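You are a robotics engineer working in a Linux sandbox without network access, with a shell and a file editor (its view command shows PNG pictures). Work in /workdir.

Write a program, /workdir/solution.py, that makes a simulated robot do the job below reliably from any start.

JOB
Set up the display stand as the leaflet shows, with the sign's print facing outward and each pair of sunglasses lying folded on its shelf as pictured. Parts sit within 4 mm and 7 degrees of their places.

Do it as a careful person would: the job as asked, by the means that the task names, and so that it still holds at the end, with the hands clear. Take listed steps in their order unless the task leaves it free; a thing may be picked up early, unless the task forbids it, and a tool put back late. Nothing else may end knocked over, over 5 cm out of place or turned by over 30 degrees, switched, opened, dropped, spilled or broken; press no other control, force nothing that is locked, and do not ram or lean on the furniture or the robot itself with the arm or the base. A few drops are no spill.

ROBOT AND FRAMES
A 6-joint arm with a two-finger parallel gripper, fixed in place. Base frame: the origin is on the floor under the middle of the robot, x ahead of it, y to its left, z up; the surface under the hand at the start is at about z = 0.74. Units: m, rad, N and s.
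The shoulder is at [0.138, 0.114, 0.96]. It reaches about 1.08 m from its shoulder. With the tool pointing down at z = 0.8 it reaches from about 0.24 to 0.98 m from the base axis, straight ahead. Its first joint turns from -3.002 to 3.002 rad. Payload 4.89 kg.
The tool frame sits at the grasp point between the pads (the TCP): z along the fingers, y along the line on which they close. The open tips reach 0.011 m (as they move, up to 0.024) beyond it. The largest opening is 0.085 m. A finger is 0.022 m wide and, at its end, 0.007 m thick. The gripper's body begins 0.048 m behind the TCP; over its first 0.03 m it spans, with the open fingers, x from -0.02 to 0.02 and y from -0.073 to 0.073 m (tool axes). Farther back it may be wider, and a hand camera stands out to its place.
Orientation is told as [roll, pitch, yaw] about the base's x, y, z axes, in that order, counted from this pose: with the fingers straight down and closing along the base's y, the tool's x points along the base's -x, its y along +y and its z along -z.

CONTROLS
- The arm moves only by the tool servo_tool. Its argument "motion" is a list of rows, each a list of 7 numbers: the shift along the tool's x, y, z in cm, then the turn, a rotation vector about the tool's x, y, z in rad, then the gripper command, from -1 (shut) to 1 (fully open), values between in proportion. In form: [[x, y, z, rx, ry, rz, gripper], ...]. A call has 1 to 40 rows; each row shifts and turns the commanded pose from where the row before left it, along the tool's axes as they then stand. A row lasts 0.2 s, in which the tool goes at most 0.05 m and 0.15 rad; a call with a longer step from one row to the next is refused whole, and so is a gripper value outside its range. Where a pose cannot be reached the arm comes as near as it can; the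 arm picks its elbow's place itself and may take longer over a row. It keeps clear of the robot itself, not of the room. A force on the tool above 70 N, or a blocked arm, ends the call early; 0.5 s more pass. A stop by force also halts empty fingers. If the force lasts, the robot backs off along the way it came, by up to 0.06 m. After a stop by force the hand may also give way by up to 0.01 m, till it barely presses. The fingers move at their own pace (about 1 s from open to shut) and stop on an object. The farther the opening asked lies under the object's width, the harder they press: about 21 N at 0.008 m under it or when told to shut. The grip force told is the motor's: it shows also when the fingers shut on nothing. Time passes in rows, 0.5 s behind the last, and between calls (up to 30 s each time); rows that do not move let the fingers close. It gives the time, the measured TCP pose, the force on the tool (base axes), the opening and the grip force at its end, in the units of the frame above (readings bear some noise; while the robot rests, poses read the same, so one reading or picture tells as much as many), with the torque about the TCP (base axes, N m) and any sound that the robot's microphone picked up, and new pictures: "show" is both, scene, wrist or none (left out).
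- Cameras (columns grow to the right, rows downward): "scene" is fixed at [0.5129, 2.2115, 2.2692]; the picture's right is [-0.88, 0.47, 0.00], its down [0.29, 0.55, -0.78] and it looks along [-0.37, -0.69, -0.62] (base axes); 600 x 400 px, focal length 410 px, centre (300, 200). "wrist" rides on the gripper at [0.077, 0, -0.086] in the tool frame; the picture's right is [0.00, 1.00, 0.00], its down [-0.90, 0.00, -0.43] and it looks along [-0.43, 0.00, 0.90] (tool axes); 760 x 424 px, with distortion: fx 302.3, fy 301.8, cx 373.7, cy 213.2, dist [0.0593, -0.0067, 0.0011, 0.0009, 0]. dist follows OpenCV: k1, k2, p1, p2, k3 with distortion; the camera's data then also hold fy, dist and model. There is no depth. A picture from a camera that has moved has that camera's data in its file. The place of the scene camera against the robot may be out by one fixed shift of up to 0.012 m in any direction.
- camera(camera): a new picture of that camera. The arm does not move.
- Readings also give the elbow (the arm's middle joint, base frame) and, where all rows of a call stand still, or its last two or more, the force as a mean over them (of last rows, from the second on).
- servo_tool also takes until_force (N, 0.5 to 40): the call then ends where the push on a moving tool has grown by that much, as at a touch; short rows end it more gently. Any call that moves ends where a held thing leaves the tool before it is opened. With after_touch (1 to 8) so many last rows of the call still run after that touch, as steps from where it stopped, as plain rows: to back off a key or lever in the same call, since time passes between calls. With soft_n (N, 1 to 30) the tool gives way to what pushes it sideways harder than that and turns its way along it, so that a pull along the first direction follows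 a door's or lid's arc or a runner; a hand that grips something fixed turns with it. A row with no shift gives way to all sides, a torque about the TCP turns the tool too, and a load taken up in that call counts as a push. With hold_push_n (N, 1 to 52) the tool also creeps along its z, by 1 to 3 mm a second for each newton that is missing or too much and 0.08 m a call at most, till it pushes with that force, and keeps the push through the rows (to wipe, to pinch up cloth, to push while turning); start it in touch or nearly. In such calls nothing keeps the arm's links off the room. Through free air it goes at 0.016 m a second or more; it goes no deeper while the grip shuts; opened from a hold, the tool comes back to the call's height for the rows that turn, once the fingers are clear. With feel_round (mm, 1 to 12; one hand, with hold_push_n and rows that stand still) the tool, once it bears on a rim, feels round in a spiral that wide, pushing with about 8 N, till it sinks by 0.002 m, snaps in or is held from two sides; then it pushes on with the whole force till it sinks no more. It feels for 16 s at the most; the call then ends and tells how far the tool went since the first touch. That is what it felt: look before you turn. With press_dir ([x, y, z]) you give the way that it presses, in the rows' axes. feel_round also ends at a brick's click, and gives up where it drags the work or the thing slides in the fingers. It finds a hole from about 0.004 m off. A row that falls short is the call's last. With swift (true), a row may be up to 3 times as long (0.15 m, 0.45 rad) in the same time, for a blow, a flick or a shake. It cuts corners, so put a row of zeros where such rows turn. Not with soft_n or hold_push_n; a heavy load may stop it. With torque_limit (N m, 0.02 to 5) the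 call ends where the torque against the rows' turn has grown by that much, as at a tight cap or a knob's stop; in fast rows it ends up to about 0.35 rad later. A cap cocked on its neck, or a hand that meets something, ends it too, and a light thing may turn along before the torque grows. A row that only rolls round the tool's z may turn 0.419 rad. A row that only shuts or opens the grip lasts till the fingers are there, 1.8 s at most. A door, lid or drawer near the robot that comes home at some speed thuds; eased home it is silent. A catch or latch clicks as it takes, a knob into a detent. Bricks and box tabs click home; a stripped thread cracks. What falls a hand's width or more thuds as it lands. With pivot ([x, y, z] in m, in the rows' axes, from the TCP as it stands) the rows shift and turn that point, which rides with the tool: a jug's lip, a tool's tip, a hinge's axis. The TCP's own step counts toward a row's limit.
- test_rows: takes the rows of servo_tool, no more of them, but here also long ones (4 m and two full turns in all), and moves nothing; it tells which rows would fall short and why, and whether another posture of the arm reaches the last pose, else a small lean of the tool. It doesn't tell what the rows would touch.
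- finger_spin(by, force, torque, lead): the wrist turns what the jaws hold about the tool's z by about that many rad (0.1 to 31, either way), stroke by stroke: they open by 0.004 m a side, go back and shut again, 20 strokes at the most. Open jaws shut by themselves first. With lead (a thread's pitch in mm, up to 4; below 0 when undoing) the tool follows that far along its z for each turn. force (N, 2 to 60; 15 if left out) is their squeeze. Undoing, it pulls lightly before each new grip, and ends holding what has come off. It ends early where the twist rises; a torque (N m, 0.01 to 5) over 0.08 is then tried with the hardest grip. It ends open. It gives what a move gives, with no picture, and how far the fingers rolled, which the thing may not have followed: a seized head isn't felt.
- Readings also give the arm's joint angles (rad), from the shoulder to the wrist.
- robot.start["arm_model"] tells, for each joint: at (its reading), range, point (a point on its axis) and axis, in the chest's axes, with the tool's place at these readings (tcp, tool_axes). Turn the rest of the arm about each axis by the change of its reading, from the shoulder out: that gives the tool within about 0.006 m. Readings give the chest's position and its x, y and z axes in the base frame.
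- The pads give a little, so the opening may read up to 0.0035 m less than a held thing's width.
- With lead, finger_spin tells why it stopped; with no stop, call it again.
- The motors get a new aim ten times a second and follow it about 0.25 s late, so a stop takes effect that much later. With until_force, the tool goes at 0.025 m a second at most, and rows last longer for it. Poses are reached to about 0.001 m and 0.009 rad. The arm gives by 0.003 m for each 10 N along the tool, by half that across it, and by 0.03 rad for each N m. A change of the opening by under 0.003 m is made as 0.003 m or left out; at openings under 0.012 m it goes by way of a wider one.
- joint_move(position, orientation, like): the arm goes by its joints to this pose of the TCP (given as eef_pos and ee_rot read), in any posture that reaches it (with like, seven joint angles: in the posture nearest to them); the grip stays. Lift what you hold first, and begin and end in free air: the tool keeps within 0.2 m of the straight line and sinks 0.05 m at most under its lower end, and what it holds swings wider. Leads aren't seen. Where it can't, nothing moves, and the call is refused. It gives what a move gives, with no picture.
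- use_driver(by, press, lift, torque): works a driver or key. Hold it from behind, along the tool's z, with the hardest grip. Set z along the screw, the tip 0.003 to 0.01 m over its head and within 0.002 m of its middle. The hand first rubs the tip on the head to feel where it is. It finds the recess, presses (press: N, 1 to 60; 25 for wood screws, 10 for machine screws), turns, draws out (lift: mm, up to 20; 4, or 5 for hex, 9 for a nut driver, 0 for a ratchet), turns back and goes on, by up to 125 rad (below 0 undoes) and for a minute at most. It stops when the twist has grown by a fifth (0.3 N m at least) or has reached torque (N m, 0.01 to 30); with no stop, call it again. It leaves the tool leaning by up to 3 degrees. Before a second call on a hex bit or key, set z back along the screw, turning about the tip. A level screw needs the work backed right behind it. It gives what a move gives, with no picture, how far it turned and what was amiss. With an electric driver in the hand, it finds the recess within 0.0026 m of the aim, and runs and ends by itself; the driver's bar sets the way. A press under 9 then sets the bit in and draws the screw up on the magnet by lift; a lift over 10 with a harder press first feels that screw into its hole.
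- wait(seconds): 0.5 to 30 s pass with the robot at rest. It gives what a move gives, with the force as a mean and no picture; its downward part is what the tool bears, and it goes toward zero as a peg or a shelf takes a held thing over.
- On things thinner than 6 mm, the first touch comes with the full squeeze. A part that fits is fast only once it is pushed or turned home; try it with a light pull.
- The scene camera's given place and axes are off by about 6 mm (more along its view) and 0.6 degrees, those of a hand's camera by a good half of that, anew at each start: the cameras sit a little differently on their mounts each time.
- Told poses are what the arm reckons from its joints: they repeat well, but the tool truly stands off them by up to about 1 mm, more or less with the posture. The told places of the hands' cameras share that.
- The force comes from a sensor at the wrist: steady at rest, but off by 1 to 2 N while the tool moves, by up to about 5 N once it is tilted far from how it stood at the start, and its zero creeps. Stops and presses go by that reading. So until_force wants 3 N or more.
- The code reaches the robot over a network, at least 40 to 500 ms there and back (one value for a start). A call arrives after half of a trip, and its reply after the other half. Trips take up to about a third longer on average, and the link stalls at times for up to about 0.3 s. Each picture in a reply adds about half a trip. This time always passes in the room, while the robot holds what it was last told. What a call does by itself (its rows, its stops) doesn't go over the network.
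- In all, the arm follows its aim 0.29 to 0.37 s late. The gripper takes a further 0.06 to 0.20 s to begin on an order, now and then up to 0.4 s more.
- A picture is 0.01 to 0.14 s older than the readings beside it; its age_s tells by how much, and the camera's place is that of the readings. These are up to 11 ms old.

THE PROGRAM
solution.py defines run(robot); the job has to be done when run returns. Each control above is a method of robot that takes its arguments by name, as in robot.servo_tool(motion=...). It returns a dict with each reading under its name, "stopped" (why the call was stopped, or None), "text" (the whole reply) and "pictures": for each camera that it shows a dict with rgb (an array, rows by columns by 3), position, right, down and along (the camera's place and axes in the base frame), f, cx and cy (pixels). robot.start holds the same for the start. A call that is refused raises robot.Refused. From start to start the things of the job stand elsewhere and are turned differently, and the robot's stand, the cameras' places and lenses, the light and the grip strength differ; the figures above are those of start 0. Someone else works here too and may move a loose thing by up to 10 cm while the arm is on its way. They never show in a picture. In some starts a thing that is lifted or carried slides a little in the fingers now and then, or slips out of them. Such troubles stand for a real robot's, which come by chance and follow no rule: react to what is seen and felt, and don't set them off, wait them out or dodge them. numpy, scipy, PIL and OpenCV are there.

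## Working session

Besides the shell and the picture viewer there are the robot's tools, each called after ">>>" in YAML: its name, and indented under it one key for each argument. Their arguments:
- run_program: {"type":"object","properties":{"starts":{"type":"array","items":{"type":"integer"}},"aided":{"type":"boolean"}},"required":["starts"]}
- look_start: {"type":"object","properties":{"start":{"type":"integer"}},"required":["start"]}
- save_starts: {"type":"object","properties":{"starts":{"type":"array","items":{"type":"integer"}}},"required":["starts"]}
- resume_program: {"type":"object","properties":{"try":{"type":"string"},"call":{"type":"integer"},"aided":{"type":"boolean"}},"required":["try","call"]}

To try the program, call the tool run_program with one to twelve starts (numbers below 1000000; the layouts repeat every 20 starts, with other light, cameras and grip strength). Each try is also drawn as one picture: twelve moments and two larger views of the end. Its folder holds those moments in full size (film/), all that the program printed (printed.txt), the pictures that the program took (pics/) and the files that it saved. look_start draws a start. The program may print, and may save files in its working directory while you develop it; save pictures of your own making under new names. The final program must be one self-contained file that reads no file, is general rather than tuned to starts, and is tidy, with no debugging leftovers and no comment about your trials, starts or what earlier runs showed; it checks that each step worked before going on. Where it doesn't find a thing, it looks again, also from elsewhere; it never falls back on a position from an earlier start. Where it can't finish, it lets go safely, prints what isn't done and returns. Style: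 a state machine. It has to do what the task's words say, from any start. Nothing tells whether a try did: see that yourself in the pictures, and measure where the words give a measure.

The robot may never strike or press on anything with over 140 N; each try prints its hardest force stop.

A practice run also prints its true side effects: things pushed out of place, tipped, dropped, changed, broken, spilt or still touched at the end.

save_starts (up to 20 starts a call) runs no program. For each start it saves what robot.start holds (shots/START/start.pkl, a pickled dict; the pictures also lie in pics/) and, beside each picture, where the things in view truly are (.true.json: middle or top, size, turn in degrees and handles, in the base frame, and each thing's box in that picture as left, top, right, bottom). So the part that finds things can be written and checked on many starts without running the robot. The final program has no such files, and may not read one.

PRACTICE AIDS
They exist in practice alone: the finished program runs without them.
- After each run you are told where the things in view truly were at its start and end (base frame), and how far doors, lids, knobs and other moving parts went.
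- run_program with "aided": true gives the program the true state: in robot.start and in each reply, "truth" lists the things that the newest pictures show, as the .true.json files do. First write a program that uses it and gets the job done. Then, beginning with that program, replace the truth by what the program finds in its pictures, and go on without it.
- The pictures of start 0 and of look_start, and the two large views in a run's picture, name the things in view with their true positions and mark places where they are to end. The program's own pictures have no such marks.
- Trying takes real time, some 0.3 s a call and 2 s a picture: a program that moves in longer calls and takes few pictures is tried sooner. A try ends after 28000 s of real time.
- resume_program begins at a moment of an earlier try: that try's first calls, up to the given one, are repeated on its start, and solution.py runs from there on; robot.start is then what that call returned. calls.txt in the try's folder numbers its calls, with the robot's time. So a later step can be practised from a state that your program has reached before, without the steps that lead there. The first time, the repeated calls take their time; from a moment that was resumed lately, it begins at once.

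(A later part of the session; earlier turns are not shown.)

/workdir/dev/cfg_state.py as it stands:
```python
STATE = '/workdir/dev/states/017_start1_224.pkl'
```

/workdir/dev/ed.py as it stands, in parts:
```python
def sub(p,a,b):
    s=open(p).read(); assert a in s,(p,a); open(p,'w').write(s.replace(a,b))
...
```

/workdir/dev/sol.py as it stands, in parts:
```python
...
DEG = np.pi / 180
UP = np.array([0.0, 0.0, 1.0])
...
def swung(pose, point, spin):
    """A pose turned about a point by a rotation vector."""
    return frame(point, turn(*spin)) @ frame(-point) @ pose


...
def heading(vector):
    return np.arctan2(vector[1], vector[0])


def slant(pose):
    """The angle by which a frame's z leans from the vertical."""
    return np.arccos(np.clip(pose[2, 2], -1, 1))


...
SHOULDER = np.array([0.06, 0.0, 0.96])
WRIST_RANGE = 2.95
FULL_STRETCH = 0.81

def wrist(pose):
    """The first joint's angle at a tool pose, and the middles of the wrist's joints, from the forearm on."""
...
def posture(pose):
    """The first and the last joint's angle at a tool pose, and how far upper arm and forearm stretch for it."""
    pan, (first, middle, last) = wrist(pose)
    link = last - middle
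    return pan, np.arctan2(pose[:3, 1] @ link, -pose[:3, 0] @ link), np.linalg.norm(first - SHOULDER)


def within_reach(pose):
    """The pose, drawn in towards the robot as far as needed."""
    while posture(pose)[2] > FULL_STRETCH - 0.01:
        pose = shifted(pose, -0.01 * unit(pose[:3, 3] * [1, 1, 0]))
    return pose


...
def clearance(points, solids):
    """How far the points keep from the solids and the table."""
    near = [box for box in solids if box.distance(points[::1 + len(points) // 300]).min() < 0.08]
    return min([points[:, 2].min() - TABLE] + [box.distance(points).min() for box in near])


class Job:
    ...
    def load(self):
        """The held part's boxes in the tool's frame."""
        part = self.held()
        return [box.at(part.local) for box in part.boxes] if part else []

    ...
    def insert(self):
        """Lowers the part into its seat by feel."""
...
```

```bash
cd /workdir && sed -n 1,330p src/e_job.py
```

```text
# ---------------------------------------------------------------- the job

class Hand:
    """The room that the hand takes at some opening, as points in the tool's frame."""

    def __init__(self, opening):
        self.fingers = np.concatenate([box.skin(5 * MM) for box in finger_boxes(opening)])
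        self.body = np.concatenate([box.skin(12 * MM) for box in BODY_BOXES])


def clearance(points, solids):
    """How far the points keep from the solids and the table."""
    near = [box for box in solids if box.distance(points[::1 + len(points) // 300]).min() < 0.08]
    return min([points[:, 2].min() - TABLE] + [box.distance(points).min() for box in near])


class Job:
    """The state machine: each state is a method that gives the next one."""

    def __init__(self, robot):
        self.arm = Arm(robot)
        self.base, self.leaflet = Base(), Leaflet()
        self.trays = [PostTray(), SampleTray()]
        self.posts = [Post(self.base, self.trays[0], size, length)
                      for size, length in (("short", 50), ("medium", 85), ("tall", 120))]
        self.sign = Sign(self.base, self.trays[1])
        self.shelves = [Shelf(post) for post in self.posts]
        self.glasses = [Glasses(shelf, colour, model) for shelf, colour, model in zip(
            self.shelves, ("yellow", "teal", "pink"), (Glasses.SLIM, Glasses.BOLD, Glasses.SLIM))]
        self.parts = self.posts + [self.sign] + self.shelves + self.glasses
        self.part = self.grip = self.twin = self.hold = self.clearings = None
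        self.views, self.snags = [], []
        self.tries, self.hands = {}, {}

    def run(self):
        state = self.find_base
        while state:
            try:
                state = state()
            except self.arm.robot.Refused:
                state = self.give_up if self.may_try("refused", 1) else None

    # ------------------------------------------------------------ book-keeping

    def may_try(self, step, limit):
        """Counts a try of a step for the present part, and tells whether it is within the limit."""
        key = step, self.part
        self.tries[key] = self.tries.get(key, 0) + 1
        return self.tries[key] <= limit

    def hand(self, opening):
        key = round(opening / MM)
        if key not in self.hands:
            self.hands[key] = Hand(key * MM)
        return self.hands[key]

    def solids(self, *but):
        things = [self.base, self.leaflet] + self.trays + self.parts
        return [box for thing in things if thing not in but for box in thing.solids()]

    def mounted(self):
        return [part for part in self.parts if part.holder is self.base]

    def held(self):
        return next((part for part in self.parts if part.holder is self.arm), None)

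    def load(self):
        """The held part's boxes in the tool's frame."""
        part = self.held()
        return [box.at(part.local) for box in part.boxes] if part else []

    def holding(self):
        over = self.arm.opening - self.grip.width
        return -3.5 * MM < over < 2.5 * MM

    def goal(self):
        return self.part.alike(self.part.seat())[self.twin]

    def seated(self, part, slack=1.0):
        """Whether a part lies in its place."""
        if part.pose is None or part.support is not self.base and part.support.holder is not self.base:
            return False
        gaps = [gap(part.pose, seat) for seat in part.alike(part.seat())]
        return any(distance < 3 * MM * slack and angle < 5 * DEG * slack for distance, angle in gaps)

    # ------------------------------------------------------------ planning and moving

    def bulk(self):
        """Points all over the hand and its load, in the tool's frame."""
        hand = self.hand(self.arm.opening)
        load = [box.grown(5 * MM).skin(6 * MM) for box in self.load()]
        return np.concatenate([hand.fingers[::3], hand.body] + load)

    def travel(self, target, speed=0.2):
        """Goes to a pose, up and over whatever is in the way."""
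        start, points, solids = self.arm.aim, self.bulk(), self.solids(self.held())
        height = max(start[2, 3], target[2, 3])
        while True:
            rise, over = (shifted(pose, UP * (height - pose[2, 3])) for pose in (start, target))
            swept = [carry(pose, points) for pose in between(rise, over, np.linspace(0, 1, 14))]
            room = min(min(clearance(some, solids), some[:, 2].min() - BASE_TOP) for some in swept)
            if height > 1.15 or room > 0.012:
                break
            height += 0.01
        corners = [pose for pose in (rise, over) if min(gap(pose, start)[0], gap(pose, target)[0]) > 2 * MM]
        return self.arm.move(*map(within_reach, corners), target, speed=speed)

    def cost(self, pose, opening, solids):
        """How awkward it is to come straight down to a tool pose; from 20 on it cannot be done."""
        hand = self.hand(opening)
        fingers = np.concatenate([carry(pose, hand.fingers) + UP * height for height in (0, 0.04)])
        room = min(clearance(fingers, solids), clearance(carry(pose, hand.body), solids) - 5 * MM)
        _, twist, stretch = posture(pose)
        lean = np.pi - slant(pose)
        beyond = (abs(twist) > WRIST_RANGE - 0.5 * lean or stretch > FULL_STRETCH or lean > 68 * DEG
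                  or clearance(wrist(pose)[1], solids) < 0.06)
        return np.interp(room / MM, (-30, -8, 0, 5), (40, 20, 3, 0)) + 0.2 * abs(twist) + 50 * beyond

    def plan(self, part):
        """The cost of the best grip on a loose part, that grip, and the seat's twin that goes with it."""
        around, beside = self.solids(part) + self.snags, self.solids(part, part.support)
        choices = [(np.inf, None, 0)]
        for grip in part.way(part.pose).grips:
            pick = self.cost(part.pose @ grip.pose, grip.opening, around) + grip.cost
            if grip.lands is not None:
                choices.append((pick, grip, 0))
            elif pick < min(choice[0] for choice in choices):
                choices += [(pick + self.cost(seat @ grip.pose, grip.release, beside), grip, twin)
                            for twin, seat in enumerate(part.alike(part.seat()))]
        return min(choices, key=lambda choice: choice[0])

    def plan_landing(self):
        """A rest for the held part on a bare patch of the table, and the tool's poses that leave it there."""
        part, grip, solids = self.part, self.grip, self.solids(self.part)
        places, room = self.clearings
        room = np.min([room] + [box.distance(places) for box in solids], 0)
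        far = np.maximum(np.abs(np.linalg.norm(places[:, :2], axis=1) - 0.6) - 0.14, 0)
        merit = np.minimum(room, 0.12) - 0.5 * far - 0.03 * np.linalg.norm(places - part.pose[:3, 3], axis=1)
        place = places[merit.argmax()] * [1, 1, 0]
        rests = [shifted(rest, place) for rest in part.lying(TABLE, 360, 20, turn(x=(grip.lands or 0) * DEG))]
        return min(((rest, grip.landing(rest, part.local)) for rest in rests),
                   key=lambda way: max(self.cost(pose, grip.release, solids) for pose in way[1][::4]))

    def set_down(self):
        """Leaves the held part on a bare patch of the table."""
        arm, part = self.arm, self.part
        rest, path = self.plan_landing()
        note("landing", part, extra=(np.round(rest[:3, 3], 3), self.grip.lands, len(path)))
        self.travel(shifted(path[0], UP * 0.035), speed=0.15)
        if self.holding():
            arm.move(shifted(path[0], -UP * 0.015), speed=0.012, until_force=3.5)
            note("landed", part, extra=(np.round((arm.pose - path[0])[2, 3] / MM, 1), arm.reading["ft_force"]))
        if self.holding() and len(path) > 1:
            offsets = np.linspace(arm.pose[2, 3] - path[0][2, 3], 0, len(path))
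            arm.move(*[shifted(pose, UP * up) for pose, up in zip(path, offsets)][1:], speed=0.025, until_force=15)
            note("laid", part, extra=arm.reading["text"])
        part.put(part.pose if not self.holding() else rest)
        arm.set_opening(self.grip.release)
        arm.rise(0.05, speed=0.05)

    # ------------------------------------------------------------ looking

    def look(self):
        return self.arm.look(self.load())

    def view_from(self, pose):
        """A picture from this pose, or from as near it as the hand has room and reach."""
        points, solids = self.bulk(), self.solids(self.held())
        pose = within_reach(pose)
        while clearance(carry(pose, points), solids) < 8 * MM and pose[2, 3] < 1.15:
            pose = within_reach(shifted(pose, UP * 0.01))
        self.travel(pose)
        return self.look()

    def overlook(self, side, radius):
        """A picture from high over a place on the table."""
        return self.view_from(viewpoint(turn(z=side) @ [radius, 0, TABLE], 0.49, side, 15 * DEG))

    def sweep(self):
        """Pictures of the table on both sides of the base."""
        sides = heading(self.base.pose[:3, 3]) + np.linspace(-40, 40, 7) * DEG
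        return [self.overlook(side, radius) for side, radius in zip(sides, (0.68, 0.57) * 4)]

    def look_round(self, spot, distance=0.32):
        """Pictures of one place from four sides."""
        return [self.view_from(viewpoint(spot, distance, heading(spot) + yaw * DEG, tilt * DEG))
                for yaw, tilt in ((80, 22), (0, 25), (0, 0), (-80, 22))]

    def refit(self, part, views, leeway, pose=None, **options):
        """Fits a part; others may hide its edges, and so may the block that a post or the sign stands in."""
        pose, held = part.pose if pose is None else pose, part.holder is self.arm
        blocks = [box.grown(1.5 * MM) for box in self.solids(part, self.base, self.leaflet, self.held(), *self.trays)]
        if isinstance(part, (Post, Sign)) and not held and slant(pose) < 20 * DEG:
            blocks.append(Box([-0.06, -0.06, 0], [0.06, 0.06, BASE_TOP + MM], frame([*pose[:2, 3], 0])))
        way = part if held else part.way(pose)
        return fit_pose(way.edges, pose, views, leeway, blocks, way.screens, held=held, **options)

    def refit_loose(self, part, views, pose=None, share=1.0):
        """Fits a loose part with a share of its play; it is taken to lie flat unless it plainly leans."""
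        pose = part.pose if pose is None else pose
        way = part.way(pose)
        play = np.multiply(way.play, share)
        fit = self.refit(part, views, play, pose, axes=pose[:3, :3] @ way.lean.T)
        lean = np.cross(fit.pose[:3, :3] @ way.lean[2], UP)
        if 0.01 * DEG < np.linalg.norm(lean) < 3 * DEG:
            fit = self.refit(part, views, play * (0.5, 0.5, 0.5, 0, 0, 0.5), swung(fit.pose, fit.pose[:3, 3], lean))
        fit.pose = min(part.alike(part.corrected(fit.pose, views)), key=lambda twin: gap(pose, twin)[1])
        return fit

    def refit_held(self, view):
        """Finds how the part lies between the fingers; it is taken to have slid only where the picture says so.

        A post shows too few ends for that, so its slide is left to the touch on the base.
        """
        part, tool = self.part, self.arm.pose
        options = {"axes": tool[:3, :3], "about": carry(tool, UP * 5 * MM)}
        fit = self.refit(part, [view], part.slack, tool @ self.hold, **options)
        note("held", part, fit, tool, old=tool @ self.hold)
        if fit.quality < 0.8 and part not in self.posts:
            slim = part is self.sign
            starts = [shifted(tool @ frame(rot=turn(y=pitch * DEG)) @ self.hold, -UP * drop * MM)
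                      for drop in (0, 10, 20) for pitch in ((0,) if slim else (0, -10, 10, -20, 20))]
            leeway = np.maximum(part.slack, (0, 0, 5, 0, 0, 0) if slim else (3, 0, 5, 0, 6, 0))
            slid = max((self.refit(part, [view], leeway, pose, **options) for pose in starts), key=lambda f: f.quality)
            note("  wide", part, slid, tool, old=tool @ self.hold)
            if slid.quality > max(fit.quality + 0.15, 0.7):
                fit, self.hold = slid, inverse(tool) @ slid.pose
        if fit.quality > 0.5:
            part.put(fit.pose, self.arm)
        return fit.quality > part.proof - 0.1

    def refit_stand(self, views, pose=None, leeway=(3, 3, 0.3, 0, 0, 2)):
        """Fits the base together with what is mounted on it."""
        base, mounted = self.base, self.mounted()
        edges = sum((part.edges.at(part.local) for part in mounted), base.edges)
        own = [box.at(part.local) for part in mounted for box in part.boxes[:1 if part in self.glasses else None]]
        own = [box.grown(-0.7 * MM) for box in own + base.boxes]
        blocks = [box.grown(2 * MM) for box in self.solids(base, self.leaflet, self.held(), *self.trays, *mounted)]
        fit = fit_pose(edges, base.pose if pose is None else pose, views, leeway, blocks, own)
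        note("stand", base, fit)
        if fit.quality > 0.65:
            base.put(fit.pose)
        return fit.quality > 0.65

    def locate_stand(self, views):
        """Fits the stand where it was, or else where these views show it."""
        if self.refit_stand(views):
            return True
        marks = self.base.marks + [(part.marks[0][0], carry(part.local, part.marks[0][1])) for part in self.mounted()]
        places = Chart(views, self.base.pose[:3, 3], 0.2, 4 * MM).search(marks, self.base.rests, 4)
        return any(self.refit_stand(views, pose, (6, 6, 0.5, 0, 0, 4)) for _, pose in places)

    def locate_tray(self, tray, views):
        """Fits a tray where it was, or else round a part that stands in it."""
        if tray.pose is not None:
            fit = self.refit(tray, views, (2, 2, 0.3, 0, 0, 1))
            tray.put(fit.pose if fit.quality > 0.6 else tray.pose if fit.shown < 0.3 else None)
        for part in self.parts:
            if tray.pose is None and part.tray is tray and part.holder is None and part.pose is not None:
                place = part.pose[:3, 3] * [1, 1, 0] + UP * (TABLE + part.home[2, 3])
                poses = [frame(place, turn(z=angle * DEG)) @ inverse(part.home) for angle in range(0, 360, 10)]
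                fit = max((self.refit(tray, views[:7], (2, 2, 0.3, 0, 0, 3), pose, about=place) for pose in poses),
                          key=lambda fit: fit.quality * min(fit.shown, 0.5))
                note("found", tray, fit)
                tray.put(fit.pose if fit.quality > 0.6 else None)

    def guesses(self, part):
        """How a loose part may lie, in rounds from likely to odd: as laid out, flat on something, leaning."""
        yield [(part, part.rests, (1.2, 1.2, 0.2, 0, 0, 1))]
        floors = [TABLE + 3 * MM, TRAY_FLOOR + 12 * MM, BASE_TOP]
        floors += [shelf.heights(shelf.pose)[1] for shelf in self.shelves if shelf.holder is self.base]
        ways = [part, *part.falls]
        yield [(way, [rest for floor in floors for rest in part.lying(floor, 360, 6, way.lean)], 1.2) for way in ways]
        leans = [turn(*axis * angle * DEG) for axis in np.eye(3)[:2] for angle in (-40, -25, -12, 12, 25, 40)]
        yield [(way, [rest for lean in leans for floor in floors[:3:2] for rest in
                      part.lying(floor, 360, 8, lean @ way.lean)], 1.5) for way in ways]

    def locate(self, part, chart):
        """Searches a chart for a loose part, which is likelier near its last place and may lie in any way."""
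        alike = [box for other in self.parts if type(other) is type(part) in (Post, Shelf) for box in other.solids()]
        chart.ignore([(box.corners()[:, 2].max(), box) for box in self.solids()] + [(2, box.grown(2 * MM)) for box in alike])

        def merit(fit):
            far = 0 if part.last is None else ramp(gap(fit.pose, part.last)[0], 0.12, 0.4)
            within = np.linalg.norm(fit.pose[:2, 3]) < 1.02
            return chart.rate(part.way(fit.pose).marks, fit.pose) * fit.quality * (1 - 0.25 * far) * within

        best, found = 0.45, None
        if ("insert", part) in self.tries:
            fit = self.refit_loose(part, chart.views, part.seat())
            best, found = (fit.quality, fit) if fit.quality > 0.65 else (best, None)
        for number, guesses in enumerate(self.guesses(part)):
            if best > 0.68 and (number > 1 or ("approach", part) not in self.tries):
                break
            for way, rests, share in guesses:
                for score, pose in chart.search(way.marks, rests, 4):
                    for angle in ((0, 30, 60) if way in self.posts else (0,)) if score > max(best - 0.1, 0.52) else ():
                        fit = self.refit_loose(part, chart.views, pose @ frame(rot=turn(z=angle * DEG)), share)
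                        if merit(fit) > best + 0.015 * number:
                            best, found = merit(fit), fit
        if found:
            part.put(found.pose)
            note("found", part, found, extra="merit %.2f slant %.0f" % (best, slant(found.pose) / DEG))

    def take_stock(self, chart):
        """Finds the loose parts that a chart covers or that are missing, and then the trays."""
        loose = [part for part in self.glasses + self.shelves + [self.sign] + self.posts[::-1]
                 if part.holder is None and (part.last is None or chart.covers(part.last))]
        for part in loose:
            if part.pose is not None:
                fit = self.refit_loose(part, chart.views)
                part.put(fit.pose if fit.quality > 0.65 else part.pose if fit.shown < 0.3 else None)
        for part in loose:
            if part.pose is None:
                self.locate(part, chart)
        for tray in self.trays:
            if tray.pose is None or chart.covers(tray.pose, 0.1):
                self.locate_tray(tray, chart.views)

    # ------------------------------------------------------------ states: getting to know the table

    def find_base(self):
        """Looks down on the table ahead and to both sides until the base shows."""
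        base, ahead, views = self.base, heading(self.arm.pose[:3, 3]), []
        self.arm.rise(max(0.0, 1.1 - self.arm.pose[2, 3]))
        for radius in (0.57, 0.72):
            for side in (0, -40, 40, -80, 80):
                views.append(self.overlook(ahead + side * DEG, radius))
                self.arm.camera.balance(views)
                chart = Chart(views[-1:], views[-1].eye, 0.55, 4 * MM)
```

```bash
cd /workdir && sed -n 331,650p src/e_job.py
```

```text
                for _, pose in chart.search(base.marks, base.rests, 4):
                    fit = self.refit(base, chart.views, (10, 10, 6, 0.5, 0.5, 4), pose)
                    note("base?", base, fit, old=pose)
                    if fit.quality > 0.8 and fit.shown > 0.5:
                        base.put(fit.pose)
                        return self.learn_camera
        return self.give_up

    def learn_camera(self):
        """Surveys the table, then learns the camera's seat from views all round the base."""
        if not self.may_try("learn", 3):
            return self.give_up
        camera, base = self.arm.camera, self.base
        camera.mount = CAMERA_MOUNT
        views = self.sweep()
        camera.balance(views)
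        chart = Chart(views, base.pose[:3, 3], 0.55, 4 * MM)
        self.leaflet.put(chart.search(self.leaflet.marks, self.leaflet.rests, 1)[0][1])
        base.put(chart.search(base.marks, base.rests, 1)[0][1])
        top = carry(base.pose, UP * base.TOP * MM)
        for yaw, tilt, distance in ((90, 25, 0.27), (0, 30, 0.25), (0, 0, 0.3), (-90, 25, 0.27), (-160, 10, 0.27)):
            views.append(self.view_from(viewpoint(top, distance, heading(top) + yaw * DEG, tilt * DEG)))
        fits = [self.refit(base, [view], (10, 10, 6, 0.5, 0.5, 4)) for view in views]
        good = [i for i, fit in enumerate(fits) if fit.quality > 0.7 and fit.shown > 0.4]
        if len(views) - 5 not in good[-5:-4]:
            return self.learn_camera
        fit = calibrate(camera, base.edges, [views[i] for i in good], [fits[i].pose for i in good])
        note("calibrated", base, fit)
        if fit.quality < 0.7:
            return self.learn_camera
        base.put(fit.pose)
        chart = Chart(views, base.pose[:3, 3], 0.55, 4 * MM)
        self.clearings = chart.clearings(TABLE)
        self.take_stock(chart)
        return self.choose

    def survey(self):
        """Looks over the whole table again."""
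        if not self.may_try("survey", 3):
            return self.give_up
        self.arm.set_opening(MAX_OPENING)
        views = self.sweep()
        self.locate_stand(views)
        self.take_stock(Chart(views, self.base.pose[:3, 3], 0.55, 4 * MM))
        return self.choose

    def seek(self):
        """Looks for the part round the place where it last was."""
        if not self.may_try("seek", 12):
            return self.give_up
        spot = np.array([*self.part.last[:2, 3], BASE_TOP])
        self.snags = []
        self.travel(shifted(self.arm.aim, UP * 0.04))
        self.arm.set_opening(MAX_OPENING)
        views = self.look_round(spot)
        self.part.put(None)
        if gap(frame(spot), self.base.pose)[0] < 0.2:
            self.locate_stand(views)
        self.take_stock(Chart(views, spot, 0.16, 3 * MM))
        return self.choose

    # ------------------------------------------------------------ states: one part after the other

    def choose(self):
        """Takes up the leaflet's next step."""
        for part in self.parts:
            if part.holder is None and self.seated(part, 1 + 0.3 * (self.tries.get(("insert", part), 0) > 2)):
                part.put(part.pose, self.base)
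        part = next((part for part in self.parts if part.holder is not self.base), None)
        if part is not self.part:
            self.part, self.snags = part, []
        if part is None:
            return self.inspect
        if part in self.shelves and ("approach", part) not in self.tries:
            self.deal_shelves()
        return self.survey if part.pose is None else self.approach

    def deal_shelves(self):
        """The shelves are all alike: the next one is the one that is easiest to take."""
        waiting = [shelf for shelf in self.shelves if shelf.holder is None]
        found = [shelf.pose for shelf in waiting if shelf.pose is not None]

        def deal(first):
            for shelf, pose in zip(waiting, found[first:] + found[:first] + [None] * len(waiting)):
                shelf.put(pose)
            return self.plan(self.part)[0]

        if found:
            deal(min(range(len(found)), key=deal))

    def approach(self):
        """Looks at the part from one side of its grip and from just above it."""
        if not self.may_try("approach", 16):
            return self.give_up
        part = self.part
        cost, self.grip, self.twin = self.plan(part)
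        note("plan", part, extra="%s %.1f" % (self.grip and self.grip.lands, cost))
        if cost > 20:
            return self.seek if self.grip else self.nudge
        self.arm.set_opening(self.grip.opening)
        self.views = []
        for aside, above, share in ((0.06, 0.06, (1, 1, 0.2, 0.2, 0.2, 1)), (0, 0.012, 1)):
            pick = part.pose @ self.grip.pose
            tips = carry(pick, self.hand(self.grip.opening).fingers)[:, 2].min()
            lift, solids, points = part.heights(part.pose)[1] + above - tips, self.solids(), self.bulk()
            poses = [pick @ frame([0, side, -lift]) for side in (aside, -aside)] if aside else [shifted(pick, UP * lift)]
            pose = max(poses, key=lambda pose: clearance(carry(pose, points), solids))
            self.views.append(self.view_from(pose))
            fit = self.refit_loose(part, self.views, share=share)
            note("near", part, fit)
            if fit.latest < part.proof:
                return self.seek
            turned = gap(part.pose, fit.pose)[1]
            part.put(fit.pose)
            if turned > 25 * DEG:
                return self.choose
        return self.grasp

    def grasp(self):
        """Comes down round the part, shuts the fingers and lifts it out."""
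        arm, part, grip = self.arm, self.part, self.grip
        pick, unladen = part.pose @ grip.pose, arm.weight
        above = shifted(pick, UP * (arm.aim[2, 3] - pick[2, 3]))
        if not arm.move(above, pick, speed=0.025, until_force=5) and gap(arm.pose, pick)[0] > 2.5 * MM:
            note("bumped", part, extra=arm.reading["text"])
            return self.back_off
        fit = self.refit_loose(part, self.views + [self.look()], share=0.4)
        note("between", part, fit)
        if fit.latest < part.proof:
            return self.back_off
        part.put(fit.pose)
        distance, angle = gap(pick, part.pose @ grip.pose)
        if distance > 0.7 * MM or angle > DEG:
            arm.move(part.pose @ grip.pose, speed=0.02, until_force=5)
        arm.set_opening(0)
        note("gripped", part, extra=(arm.opening, arm.reading["finger_force"], arm.reading["ft_force"]))
        if not self.holding():
            arm.set_opening(grip.opening)
            return self.back_off
        self.hold = grip.squared(inverse(arm.pose) @ part.pose)
        arm.rise(6 * MM, speed=0.02)
        if arm.weight - unladen > 4.2:
            note("STUCK", part, extra=arm.weight - unladen)
            arm.rise(-6 * MM, speed=0.02, until_force=12)
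            arm.set_opening(grip.opening)
            return self.seek
        part.put(arm.pose @ self.hold, arm)
        arm.rise(0.028, speed=0.04)
        if not self.holding():
            return self.lost
        if grip.lands is not None:
            return self.put_aside
        return self.bring if self.refit_held(self.look()) or not self.may_try("doubt", 1) else self.put_aside

    def back_off(self):
        """Leaves a grip that did not work, and keeps the fingertips away from that place."""
        arm = self.arm
        self.snags += [box.at(arm.pose) for box in (
            Box(tip.low + UP * 0.037, tip.high + UP * 0.02) for tip in finger_boxes(arm.opening)[::4])]
        arm.rise(0.05, speed=0.05)
        return self.approach

    def bring(self):
        """Carries the part to just beside its seat and looks at both."""
        if not self.may_try("bring", 14):
            return self.give_up
        part = self.part
        stand, goal = self.base.pose, self.goal()
        aside = unit((goal @ inverse(part.local))[:3, 0] * [1, 1, 0]) * -0.016
        arrived = self.travel(shifted(goal, UP * (part.depth + 0.025) + aside) @ inverse(part.local), speed=0.15)
        if not self.holding():
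            return self.lost
        if not arrived:
            self.arm.rise(0.04)
            return self.find_stand
        view = self.look()
        if not self.refit_held(view) and self.may_try("doubt", 2):
            return self.put_aside
        view.load = [box.at(view.tool).grown(2 * MM) for box in self.load()]
        if not self.refit_stand([view]) and self.may_try("find stand", 2):
            return self.find_stand
        if gap(stand, self.base.pose)[0] > 4 * MM:
            return self.bring
        return self.touch_down if part.support is self.base else self.insert

    def find_stand(self):
        """Looks for the stand from farther away, with the part still in the hand."""
        views = self.look_round(self.base.pose[:3, 3], 0.42)
        if not self.holding():
            return self.lost
        return self.bring if self.locate_stand(views) else self.put_aside

    def touch_down(self):
        """Stands a post or the sign on the base: the touch tells how far it sticks out, the picture how it leans."""
        arm, part = self.arm, self.part
        top = self.base.heights(self.base.pose)[1]
        arm.rise(top - part.heights(part.pose)[0] - 0.015, speed=0.012, until_force=4)
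        if not self.holding():
            return self.lost
        view = self.look()
        touching = shifted(part.pose, UP * (top - part.heights(part.pose)[0]))
        fit = self.refit(part, [view], (0.5, 0.5, 0.3, 0.5, 1.5, 1), touching,
                         axes=view.tool[:3, :3], about=carry(view.tool, UP * 5 * MM))
        note("touch", part, fit, view.tool)
        part.put(fit.pose if fit.quality > 0.6 else touching, arm)
        self.hold = part.local
        self.refit_stand([view])
        arm.rise(4 * MM, speed=0.02)
        return self.insert

    def insert(self):
        """Lowers the part into its seat by feel."""
        arm, part = self.arm, self.part
        if not self.may_try("insert", 8):
            return self.give_up
        home = self.goal() @ inverse(part.local)
        over = shifted(home, UP * (part.depth + 4 * MM))
        arm.move(shifted(over, UP * max(0.0, arm.aim[2, 3] - over[2, 3])), over, speed=0.025, until_force=6)
        short, felt = np.inf, not part.depth
        for _ in range(6):
            before = short
            arm.move(shifted(home, -UP * 6 * MM), speed=0.008, until_force=9 if part.depth else 4)
            if not self.holding():
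                return self.lost
            short = arm.pose[2, 3] - home[2, 3]
            note("down", part, extra=(np.float64(round(short / MM, 1)), arm.reading["ft_force"], bool(arm.reading["stopped"])))
            if short < 2.5 * MM or before - short < MM and (felt or short < part.depth / 2):
                break
            if before - short < MM:
                felt = True
                arm.send([np.zeros(6)] * 4, hold_push_n=10, feel_round=3, press_dir=(-arm.aim[2, :3]).tolist())
                note("felt", part, extra=(arm.reading.get("the tool went since the first touch"), bool(arm.reading["stopped"])))
                home[:2, 3] = arm.pose[:2, 3]
        if short < max(part.depth / 2, 6 * MM):
            return self.release
        arm.rise(0.025, speed=0.04)
        return self.bring if self.tries["insert", part] % 2 else self.put_aside

    def release(self):
        """Lets go, draws back and looks at how the part sits."""
        arm, part = self.arm, self.part
        part.put(part.pose)
        arm.set_opening(self.grip.release)
        arm.rise(0.085)
        view = self.look()
        self.refit_stand([view])
        goal = self.goal()
        if isinstance(part, Post):
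            foot = carry(goal, UP * (10 - part.top) * MM)
            fit = self.refit(part, [view], (0.3, 0.3, 1, 1.5, 1.5, 2), goal, about=foot)
        else:
            fit = self.refit(part, [view], (2, 2, 1, 1.5, 1.5, 2), goal)
        note("placed", part, fit, goal, old=goal)
        part.put(fit.pose)
        return self.choose if fit.quality > 0.65 and self.seated(part) else self.seek

    # ------------------------------------------------------------ states: mishaps and the end

    def lost(self):
        """The part has left the fingers."""
        note("LOST", self.part, extra=self.arm.reading["text"])
        self.part.put(frame([*self.part.pose[:2, 3], TABLE], self.part.pose[:3, :3]))
        return self.seek

    def put_aside(self):
        """Sets the held part down to take it afresh; a fallen one is turned towards upright on the way."""
        self.set_down()
        return self.seek

    def nudge(self):
        """Pushes a part that cannot be taken as it lies, just under its top and towards its underside."""
        arm, part, opening = self.arm, self.part, 0.06
        corners = np.concatenate([box.corners() for box in part.solids()])
        way = -unit(part.pose[:3, 2] * [1, 1, 0])
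        along = (corners - part.pose[:3, 3]) @ way
        middle = part.pose[:3, 3] * [1, 1, 0] + UP * (corners[:, 2].max() - 8 * MM + tip_reach(opening))
        rot = min((turn(z=heading(side * way)) @ FINGERS_DOWN for side in (1, -1)),
                  key=lambda rot: abs(posture(frame(middle, rot))[1]))
        start, end = (frame(middle + way * share, rot) for share in (along.min() - 0.015, along.max() - 0.008))
        self.travel(shifted(start, UP * 0.04))
        arm.set_opening(opening)
        arm.move(start, end, speed=0.02, until_force=6)
        note("nudged", part, extra=arm.reading["text"])
        return self.seek

    def inspect(self):
        """Looks the finished stand over; whatever is not in its place is taken up again."""
        self.arm.set_opening(MAX_OPENING)
        views = self.look_round(self.base.pose[:3, 3] + UP * 0.07)
        self.locate_stand(views)
        for part in self.shelves + self.glasses:
            fit = self.refit(part, views, (2, 2, 0.1, 0.1, 0.1, 2))
            note("final", part, fit, part.seat(), old=min(part.alike(part.seat()), key=lambda s: gap(s, fit.pose)[1]))
            part.put(fit.pose, self.base)
            if fit.quality < 0.5 or not self.seated(part, 1.3):
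                self.part = part
                part.put(part.pose)
                return self.seek
        return self.park

    def give_up(self):
        if self.held():
            self.set_down()
        print("Not done:", ", ".join(part.name for part in self.parts if part.holder is not self.base))
        return self.park

    def park(self):
        """Lifts the hand clear of everything."""
        self.arm.move(within_reach(shifted(self.arm.aim, UP * max(0.0, 1.05 - self.arm.aim[2, 3]))), speed=0.1)


def run(robot):
    Job(robot).run()
```

```bash
cd /workdir && cat dev/ed.py dev/build.sh dev/harness.py dev/cfg.py dev/drop.py dev/rs.sh dev/resume.py dev/story.py dev/odd.py dev/ev.py; ls dev
```

```text
def sub(p,a,b):
    s=open(p).read(); assert a in s,(p,a); open(p,'w').write(s.replace(a,b))
def cut(p,a,b,new):
    s=open(p).read(); i=s.index(a); j=s.index(b,i) if b else len(s); open(p,'w').write(s[:i]+new+s[j:])
G,V,M,A,J=['/workdir/src/'+n for n in('a_geometry.py','b_vision.py','c_models.py','d_arm.py','e_job.py')]
#!/bin/sh
# usage: build.sh [extra dev file]
cd /workdir
python3 - "$@" <<'P'
import glob,sys
txt='\n\n'.join(open(f).read().rstrip('\n')+'\n' for f in sorted(glob.glob('src/*.py')))
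open('dev/sol.py','w').write(txt)
open('solution.py','w').write(txt+''.join('\n\n'+open(f).read() for f in sys.argv[1:]))
P
import pickle
LOG = []
REC = []
def note(tag, part, fit=None, ref=None, extra='', old=None):
    line = '%3d %-10s %-8s' % (len(REC), tag, part.name.replace('shelf for the ', 'sh-')[:9])
    if fit is not None:
        line += ' q%.2f s%.2f' % (fit.quality, fit.shown)
        old = part.pose if old is None else old
        if tag in ('found', 'calibrated') or old is None:
            line += ' at %s yaw %.1f' % (np.round(fit.pose[:3, 3], 4), heading(fit.pose[:, 0]) / DEG)
        else:
            R = np.eye(3) if ref is None else ref[:3, :3]
            line += ' d%s r%s' % (np.round(R.T @ (fit.pose - old)[:3, 3] / MM, 1), np.round(R.T @ rotvec(fit.pose[:3, :3] @ old[:3, :3].T) / DEG, 1))
        line += truth_error(part, fit.pose)
    if isinstance(extra, str) and '\n' in extra:
        extra = ' | '.join(l for l in extra.split('\n') if l.split(':')[0] not in REC[-1][2] and 'joints allow' not in l)
    LOG.append(line + ' ' + str(extra))

def things():
    t = REC[-1][2].get('truth') if REC else None
    if isinstance(t, dict):
        t = t.get('things', t)
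        if isinstance(t, dict):
            t = [x for v in t.values() for x in (v.get('things', []) if isinstance(v, dict) else v)]
    return t or []

def truth_error(part, pose):
    key = 'shelf' if 'shelf' in part.name else part.name.split()[0]
    c = [t for t in things() if key in t['name'] and 'yaw' in t and ('tray' in t['name']) == ('tray' in part.name)]
    if not c:
        return ''
    t = min(c, key=lambda t: np.linalg.norm(np.array(t['centre']) - pose[:3, 3]))
    per = 360 / part.twins
    return ' E%s %.0f t%s' % (np.round(pose[:3, :3].T @ (pose[:3, 3] - t['centre']) / MM, 1),
                              (heading(pose[:, 0]) / DEG - t['yaw'] + per / 2) % per - per / 2, t['tilt'])

class Tap:
    def __init__(self, robot):
        self.robot, self.start, self.Refused = robot, robot.start, robot.Refused
    def __getattr__(self, name):
        def call(**kw):
            r = getattr(self.robot, name)(**kw)
            REC.append((name, kw, r))
            if r.get('stopped') and 'until_force' not in kw or 'out of reach' in r['text']:
                LOG.append('%3d !! %s %s' % (len(REC), r.get('stopped'), 'REACH' if 'out of reach' in r['text'] else ''))
            return r
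        return call

_run = run
def run(robot):
    np.set_printoptions(suppress=True)
    try:
        _run(Tap(robot))
    finally:
        open('log.txt', 'w').write('\n'.join(LOG) + '\n')
        pickle.dump((robot.start, REC), open('rec.pkl', 'wb'))
SEED = 0
CHANCE = dict(Post=1, Sign=1, Shelf=1, Glasses=1)
SHARE = (0.1, 0.9)
CAP = dict(seek=6, approach=8, survey=1)
# dev only: lets parts fall on the way to the stand, to practise the recovery
_Job, _call = Job, Tap.__getattr__
ARMED = []
def _getattr(self, name):
    call = _call(self, name)
    def dropping(**kw):
        if ARMED and name == 'servo_tool' and len(kw['motion']) > 5:
            share, width = ARMED.pop()
            k = max(1, int(share * (len(kw['motion']) - 2)))
            g = min(1.0, 2 * (width + 0.012) / MAX_OPENING - 1)
            rows = kw['motion'][:k] + [r[:6] + [g] for r in kw['motion'][k:k + 2]]
            call(motion=rows)
            call(motion=[[0] * 6 + [g]] * 2)
            r = dict(call(motion=[[0] * 6 + [-1]]))
            LOG.append('%3d DROP       at row %d of %d %s' % (len(REC), k, len(kw['motion']), r['eef_pos']))
            r['stopped'] = 'dropped'
            return r
        return call(**kw)
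    return dropping
Tap.__getattr__ = _getattr

class Job(_Job):
    def __init__(self, robot):
        super().__init__(robot)
        self.rng = np.random.default_rng(SEED + int(abs(robot.start['eef_pos'][0]) * 1e4))
        self.skipped = []
    def solids(self, *but):
        return super().solids(*but) + [b for p in self.skipped if p not in but for b in p.solids()]
    def bring(self):
        kind = type(self.part).__name__
        if self.may_try('drop', 1) and self.rng.random() < CHANCE.get(kind, 0):
            ARMED.append((self.rng.uniform(*SHARE), self.grip.width))
        return super().bring()
    def give_up(self):
        LOG.append('%3d GAVE UP    %s %s' % (len(REC), self.part and self.part.name, {k[0]: v for k, v in self.tries.items() if k[1] is self.part}))
        if self.held():
            self.set_down()
        if self.part is None:
            return None
        out = [p for p in self.parts if self.part in (p, p.support, p.support and p.support.support)]
        self.skipped += out
        for name in ('parts', 'posts', 'shelves', 'glasses'):
            setattr(self, name, [p for p in getattr(self, name) if p not in out])
        return self.choose
    def may_try(self, step, limit):
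        return super().may_try(step, min(limit, CAP.get(step, 99)))
#!/bin/sh
# usage: rs.sh STATE - builds the resume variant
cd /workdir; echo "STATE = '/workdir/dev/states/$1.pkl'" > dev/cfg_state.py; dev/build.sh dev/harness.py dev/cfg_state.py dev/resume.py
# dev only: takes up the job from a saved state and ends when that part is placed
def restore(job, st):
    job.arm.camera.mount, job.arm.camera.cast, job.clearings = st['mount'], st['cast'], st['clearings']
    for t in [job.base, job.leaflet] + job.trays + job.parts:
        pose, mounted = st['things'][t.name]
        t.last = frame([9, 9, 9]) if t in job.parts else None
        t.put(pose, job.base if mounted else None)
    job.part = next(p for p in job.parts if p.name == st['part'])
    job.arm.command = st['command']
    job.tries['approach', job.part] = 1

class Job(Job):
    def run(self):
        restore(self, pickle.load(open(STATE, 'rb')))
        target, state = self.part, self.seek
        self.parts.remove(target); self.parts.insert(0, target)
        LOG.append('  0 calibrated')
        while state and target.holder is not self.base:
            if state == self.give_up:
                LOG.append('%3d GAVE UP' % len(REC))
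                break
            state = state()
"""story.py RUNGLOB.. - the recovery steps of runs, in short"""
import sys,re,glob
for f in sorted(sum([glob.glob(f'/workdir/runs/{a}*/log.txt') for a in sys.argv[1:]],[])):
    print('==',f.split('/')[-2]);first=None
    for l in open(f):
        l=l.rstrip()
        if not l: continue
        n,tag=int(l.split()[0]),l[3:15].strip().split()[0]
        q=re.search(r' q([\d.]+)',l)
        if tag=='calibrated': first=n
        if first is None or n==first: continue
        if tag in('stand','touch','final','gripped','down','LOST','held','wide'):
            if not (q and float(q[1])<.6) and not (tag=='down' and float(re.search(r'\(np.float64\(([-\d.]+)',l)[1])>2.5): continue
        if tag in('near','between') and float(q[1])>.7: continue
        if tag=='plan' and 'None' in l and float(l.split()[-1])<3: continue
        if tag=='placed' and float(q[1])>.7: print(l[:24]); continue
        l=re.sub(r'np.float64|; the commanded pose is now the measured one| s\d\.\d\d','',l)
        print(re.sub(r' +',' ',l)[:170])
"""odd.py RUNGLOB.. - prints only the unusual log lines"""
import sys,re,glob
for f in sorted(sum([glob.glob(f'/workdir/runs/{a}*/log.txt') for a in sys.argv[1:]],[])):
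    print('==',f.split('/')[-2]);seen=set()
    for l in open(f):
        l=l.rstrip()
        if not l: continue
        tag=l[4:14].strip();odd=False
        q=re.search(r' q([\d.]+)',l);d=re.search(r' d\[([^\]]*)\] r\[([^\]]*)\]',l)
        if tag in('found','calibrated'):
            odd=float(q[1])<.75 
        elif q:
            odd=float(q[1])<.75
            if d:
                dd=[abs(float(x)) for x in d[1].split()];rr=[abs(float(x)) for x in d[2].split()]
                odd|=max(dd)>2.2 or max(rr)>(7 if tag=='near' else 2.5)
        elif tag=='down': odd=float(re.search(r'\(np.float64\(([-\d.]+)',l)[1])>2.5
        elif tag in('lined','gripped'): odd=False
        elif tag=='plan': odd=float(l.split()[-1])>3
        else: odd=True
        if odd: print(re.sub(r'np.float64|; the commanded pose is now the measured one','',l)[:190])
"""ev.py RUNGLOB - end errors from the recorded truth (aided runs)"""
import sys,glob,pickle,numpy as np
H={'short':(-56,-50,.794,'yellow',.820),'medium':(56,4,.829,'teal',.857),'tall':(-56,58,.864,'pink',.890)}
for f in sorted(sum([glob.glob(f'/workdir/runs/{a}*/rec.pkl') for a in sys.argv[1:]],[])):
    s,R=pickle.load(open(f,'rb'));T={};sh=[]
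    for n,k,r in R[-14:]:
        for t in r.get('truth') or []:
            if 'shelf' in t['name'] and 'display' in t['name']: sh.append(t)
            else: T[t['name']]=t
    if 'walnut display base' not in T: continue
    b=T['walnut display base'];a=np.radians(b['yaw']);Rm=np.array([[np.cos(a),np.sin(a)],[-np.sin(a),np.cos(a)]])
    loc=lambda t:Rm@(np.array(t['centre'])-b['centre'])[:2]*1000
    dy=lambda t,p=360:(t['yaw']-b['yaw']+p/2)%p-p/2
    out=f.split('/')[-2]
    for n,(x,y,z,c,zg) in H.items():
        g=T.get(c+' sunglasses')
        if g: e=loc(g)-(x,y-4.5);out+=' | %s %4.1f %4.1f z%+.0f a%+.0f t%d'%(c[0],*e,(g['centre'][2]-zg)*1000,dy(g),g['tilt'])
    g=T.get('black name sign')
    if g: out+=' | sign %.1f %.1f z%+.0f a%+.0f'%(*(loc(g)-(66,-62)),(g['centre'][2]-.779)*1000,dy(g))
    print(out)
a.png
b.png
bench.py
build.sh
c.png
cal.pkl
cal1.py
cal2.py
cal3.py
cal4.py
calls.py
cam.py
cfg.py
cfg_state.py
crop.py
data.py
drop.py
ed.py
ev.py
harness.py
lay.py
leaf.py
leaf_rect.png
lib0.py
loc.py
m5.npy
m5b.npy
m5c.npy
m_scene.png
m_wrist0.png
m_wrist10.png
mont.py
odd.py
p1.py
p2.py
p3.py
p4.py
p5.py
p6.py
pics.py
rec.py
rec_gl.py
replay.py
resume.py
rs.sh
sol.py
state.py
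states
story.py
t1.py
t2.py
t3.py
t4.py
t_bare.py
t_base.py
t_cues.py
t_find.py
t_post.py
t_print.py
t_prone.py
t_stat.py
t_survey.py
t_temple.py
t_top.py
t_tray.py
views.py
```

```bash
cd /workdir && python3 - <<'E'
import json,glob,numpy as np
for d in sorted(glob.glob('shots/*'),key=lambda s:int(s.split('/')[1])):
    fs=glob.glob(d+'/**/*scene*.true.json',recursive=True)
    if not fs: print(d,'none');continue
    t=json.load(open(fs[0]))
    if d.endswith('/0'): print(json.dumps(t)[:900])
    things=t if isinstance(t,list) else t.get('things',t)
    s=''
    for th in things:
        n=th.get('name','')
        p=th.get('middle') or th.get('top')
        if any(k in n for k in('base','tray','leaflet')):
            s+=' %s h%.0f r%.2f'%(n[:10],np.degrees(np.arctan2(p[1],p[0])),np.hypot(p[0],p[1]))
    print(d,s)
E
```

```text
{"time_s": 0.0, "things": [{"name": "walnut display base", "centre": [0.514, -0.316, 0.754], "size": [0.22, 0.18, 0.028], "yaw": 52.0, "tilt": 0, "foot_top_z": [0.74, 0.768], "box": [90, 155, 133, 179]}, {"name": "short brass post", "centre": [0.736, -0.004, 0.77], "size": [0.012, 0.012, 0.05], "yaw": -136.0, "tilt": 0, "foot_top_z": [0.745, 0.795]}, {"name": "white display shelf", "centre": [0.645, -0.09, 0.756], "size": [0.158, 0.048, 0.022], "yaw": -136.0, "tilt": 0, "foot_top_z": [0.745, 0.767], "box": [82, 181, 106, 198]}, {"name": "yellow sunglasses", "centre": [0.393, -0.578, 0.763], "size": [0.144, 0.041, 0.021], "yaw": -131.0, "tilt": 1, "foot_top_z": [0.752, 0.774], "box": [115, 137, 130, 148]}, {"name": "medium brass post", "centre": [0.793, -0.064, 0.787], "size": [0.012, 0.012, 0.085], "yaw": -136.0, "tilt": 0, "foot_top_z": [0.745, 0.83], "box": [62, 189, 69, 200]}, {"name"Traceback (most recent call last):
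  File "<stdin>", line 13, in <module>
TypeError: 'NoneType' object is not subscriptable
```

```bash
cd /workdir && python3 - <<'E'
import json,glob,numpy as np
for d in sorted(glob.glob('shots/*'),key=lambda s:int(s.split('/')[1])):
    fs=glob.glob(d+'/**/*scene*.true.json',recursive=True)
    if not fs: print(d,'none');continue
    t=json.load(open(fs[0]))
    s=''
    for th in t['things']:
        n=th.get('name','')
        p=th.get('centre')
        if any(k in n for k in('base','tray','leaflet')):
            s+=' | %s h%.0f r%.2f'%(n[:7],np.degrees(np.arctan2(p[1],p[0])),np.hypot(p[0],p[1]))
    print(d[6:],s)
E
```

```text
0  | walnut  h-32 r0.60 | post tr h-10 r0.74
1  | walnut  h-23 r0.57 | post tr h-4 r0.73 | display h-37 r0.86
2  | walnut  h-20 r0.54 | sample  h-55 r0.52 | display h-31 r0.81
3  | walnut  h16 r0.46 | display h5 r0.75 | sample  h-21 r0.48
4  | walnut  h-27 r0.56 | post tr h-3 r0.69 | display h-32 r0.85
5  | walnut  h-27 r0.55 | post tr h-3 r0.69
6  | walnut  h-47 r0.61 | post tr h-17 r0.68
7  | walnut  h-38 r0.59 | sample  h-67 r0.67
8  | walnut  h-37 r0.53 | sample  h-69 r0.60
9  | walnut  h-27 r0.55 | post tr h-3 r0.68 | display h-33 r0.84
10  | walnut  h-38 r0.54 | sample  h-66 r0.60
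11  | walnut  h-30 r0.61 | post tr h-8 r0.76
12  | walnut  h-25 r0.57 | sample  h-59 r0.51
13  | walnut  h-36 r0.60 | post tr h-9 r0.69
14  | walnut  h-40 r0.50 | display h-41 r0.79 | post tr h-12 r0.59 | sample  h-75 r0.57
15  | walnut  h-44 r0.53 | post tr h-16 r0.64
16  | walnut  h-33 r0.57 | sample  h-62 r0.58
17  | walnut  h-34 r0.55 | sample  h-69 r0.55
18  | walnut  h-37 r0.59 | post tr h-11 r0.66
19  | walnut  h-25 r0.57 | sample  h-53 r0.55 | display h-26 r0.91
```

```bash
cd /workdir && python3 - <<'E'
import pickle,glob,numpy as np
for f in sorted(glob.glob('runs/01[2-6]*/rec.pkl')):
    s,R=pickle.load(open(f,'rb'))
    q=np.array([r['joint angles'][0] for n,k,r in R]);z=np.array([r['eef_pos'][2] for n,k,r in R])
    reach=[i+1 for i,(n,k,r) in enumerate(R) if 'out of reach' in r['text']]
    print(f.split('/')[1],'min pan %.2f low %.2f'%(q.min(),q[z<0.80].min() if (z<.8).any() else 0),reach)
    del R
E
cat runs/020_start1/printed.txt | head -40
```

```text
012_start0 min pan -1.55 low -1.48 []
012_start1 min pan -1.53 low -1.53 []
012_start2 min pan -1.34 low 0.00 []
012_start3 min pan -0.39 low 0.00 []
013_start2 min pan -1.34 low -0.01 []
013_start3 min pan -0.91 low -0.91 []
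013_start5 min pan -1.57 low -1.57 []
013_start6 min pan -1.81 low -1.59 []
013_start7 min pan -1.66 low -1.58 []
013_start9 min pan -1.56 low -1.56 []
014_start10 min pan -1.66 low -1.60 []
014_start2 min pan -1.50 low -1.49 []
014_start3 min pan -1.05 low -0.91 []
015_start11 min pan -1.53 low -1.46 [53, 55, 57, 61, 65, 67, 69, 71, 73, 75, 77, 79, 81, 83, 85, 87, 89, 91, 93, 95, 97]
015_start13 min pan -1.66 low -1.56 []
015_start14 min pan -1.77 low -1.77 []
015_start16 min pan -1.63 low -1.54 []
015_start17 min pan -1.81 low -1.69 []
015_start18 min pan -0.08 low 0.00 []
015_start19 min pan -1.45 low -1.45 []
015_start30 min pan -1.66 low -1.60 []
016_start11 min pan -1.53 low -1.47 []
016_start18 min pan -1.65 low -1.64 []
```

```bash
cd /workdir && python3 - <<'E'
import sys; sys.path.insert(0,'dev')
from ed import *
sub(A,'''WRIST_RANGE = 2.95
''','''PAN_LIMIT = -1.84
WRIST_RANGE = 2.95
''')
sub(A,'''    """The pose, drawn in towards the robot as far as needed."""
''','''    """The pose, swung away from the robot's body and drawn in as far as needed."""
    pose = swung(pose, SHOULDER, UP * max(0.0, PAN_LIMIT - posture(pose)[0]))
''')
sub(J,'''        _, twist, stretch = posture(pose)
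        lean = np.pi - slant(pose)
        beyond = (abs(twist) > WRIST_RANGE - 0.5 * lean or stretch > FULL_STRETCH or lean > 68 * DEG
                  or clearance(wrist(pose)[1], solids) < 0.06)
''','''        pan, twist, stretch = posture(pose)
        lean = np.pi - slant(pose)
        beyond = (pan < PAN_LIMIT or abs(twist) > WRIST_RANGE - 0.5 * lean or stretch > FULL_STRETCH
                  or lean > 68 * DEG or clearance(wrist(pose)[1], solids) < 0.06)
''')
sub(J,'''        far = np.maximum(np.abs(np.linalg.norm(places[:, :2], axis=1) - 0.6) - 0.14, 0)
''','''        far = np.maximum(np.abs(np.linalg.norm(places[:, :2], axis=1) - 0.6) - 0.14, 0)
        far += 0.6 * np.maximum(np.abs(heading(places.T)) - 65 * DEG, 0)
''')
E
cat dev/loc.py; dev/rs.sh 017_start1_178; for s in 41 86 178 224 289 331 373 411; do python3 - <<E
import pickle
st=pickle.load(open('dev/states/017_start1_$s.pkl','rb')); print($s, st['part'])
E
done
```

```text
"""loc.py STATE.. - runs the current search and plan on a saved seek; draws the fit"""
import sys,os,pickle,time,numpy as np,cv2
from replay import overlay
from mont import mont
import types
S=types.ModuleType('S')
exec(open('/workdir/dev/sol.py').read()+open('/workdir/dev/harness.py').read()+open('/workdir/dev/resume.py').read(),S.__dict__)
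np.set_printoptions(suppress=True,precision=3)
class R: pass
def load(name):
    st=pickle.load(open(f'/workdir/dev/states/{name}.pkl','rb'))
    r=R();r.start=st['pics'][-1];job=S.Job(r);S.restore(job,st)
    views=[S.View(job.arm.camera,p) for p in st['pics']]
    T={}
    for p in st['pics']:
        for t in p.get('truth') or []: T[t['name'],tuple(np.round(t['centre'],2))]=t
    S.REC[:]=[('',{},{'truth':list(T.values())})]
    return job,views,st
if __name__=='__main__':
    ims=[]
    for name in sys.argv[1:]:
        job,views,st=load(name);part=job.part;S.LOG.clear()
        spot=np.array([*part.pose[:2,3],S.BASE_TOP]);part.put(None);t=time.time()
        if os.environ.get('V'):
            rl=job.refit_loose
            def show(p,v,pose=None,share=1):
                f=rl(p,v,pose,share)
                if pose is not None: print('   fit',f.pose[:3,3],'up',f.pose[2,:3],'q%.2f s%.2f'%(f.quality,f.shown),S.truth_error(p,f.pose))
                return f
            job.refit_loose=show
            se=S.Chart.search
            def search(c,*a):
                r=se(c,*a);print('  search',[(round(s,2),p[:3,3].round(3).tolist()) for s,p in r]);return r
            S.Chart.search=search
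        job.take_stock(S.Chart(views,spot,0.16,3*S.MM))
        print(name,part.name,'%.0fs'%(time.time()-t),' | '.join(l[14:] for l in S.LOG if 'found' in l) or 'NOT FOUND')
        if part.pose is not None:
            t=time.time();c,g,_=job.plan(part);print('    plan %.1f'%c,g and (g.lands,g.opening,'tilt %.0f'%(180-S.slant(part.pose@g.pose)/S.DEG)),'%.1fs'%(time.time()-t))
            for v in views[1::2]:
                u=v.project(part.pose[:3,3]);sc=1.8
                im=overlay(S,part.way(part.pose).edges,part.pose,v,[],sc);im=cv2.copyMakeBorder(im,200,200,200,200,0);x,y=np.clip((u*sc).astype(int),0,[int(760*sc),int(424*sc)])
                ims.append(im[y+40:y+360,x+40:x+360].copy())
    if ims: mont(ims[:18],6,'/workdir/dev/a.png')
41 short post
86 medium post
178 tall post
224 sign
289 shelf for the short post
331 shelf for the tall post
373 yellow sunglasses
411 pink sunglasses
```

```bash
cd /workdir && dev/build.sh && python3 dev/loc.py 017_start1_224 017_start1_411 017_start1_373 && dev/rs.sh 017_start1_224
```

```text
017_start1_224 sign 7s  sign     q0.96 s0.84 at [ 0.246 -0.485  0.749] yaw 87.2 E[0.6 0.3 0.4] 0 t87 merit 0.67 slant 86
    plan 7.0 (90, np.float64(0.078), 'tilt 4') 0.1s
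017_start1_411 pink sunglasses 1s  pink sung q0.99 s1.00 at [ 0.262 -0.408  0.763] yaw -159.4 E[-1.1 -1.1  0.2] -0 t1 merit 0.88 slant 0
    plan 1.1 (None, np.float64(0.06), 'tilt 0') 0.1s
017_start1_373 yellow sunglasses 3s  yellow su q0.99 s0.70 at [ 0.588 -0.413  0.744] yaw -113.1 E[-0.8  1.   0.3] -0 t161 merit 0.72 slant 155
    plan 24.9 (161, np.float64(0.058), 'tilt 6') 0.1s
```

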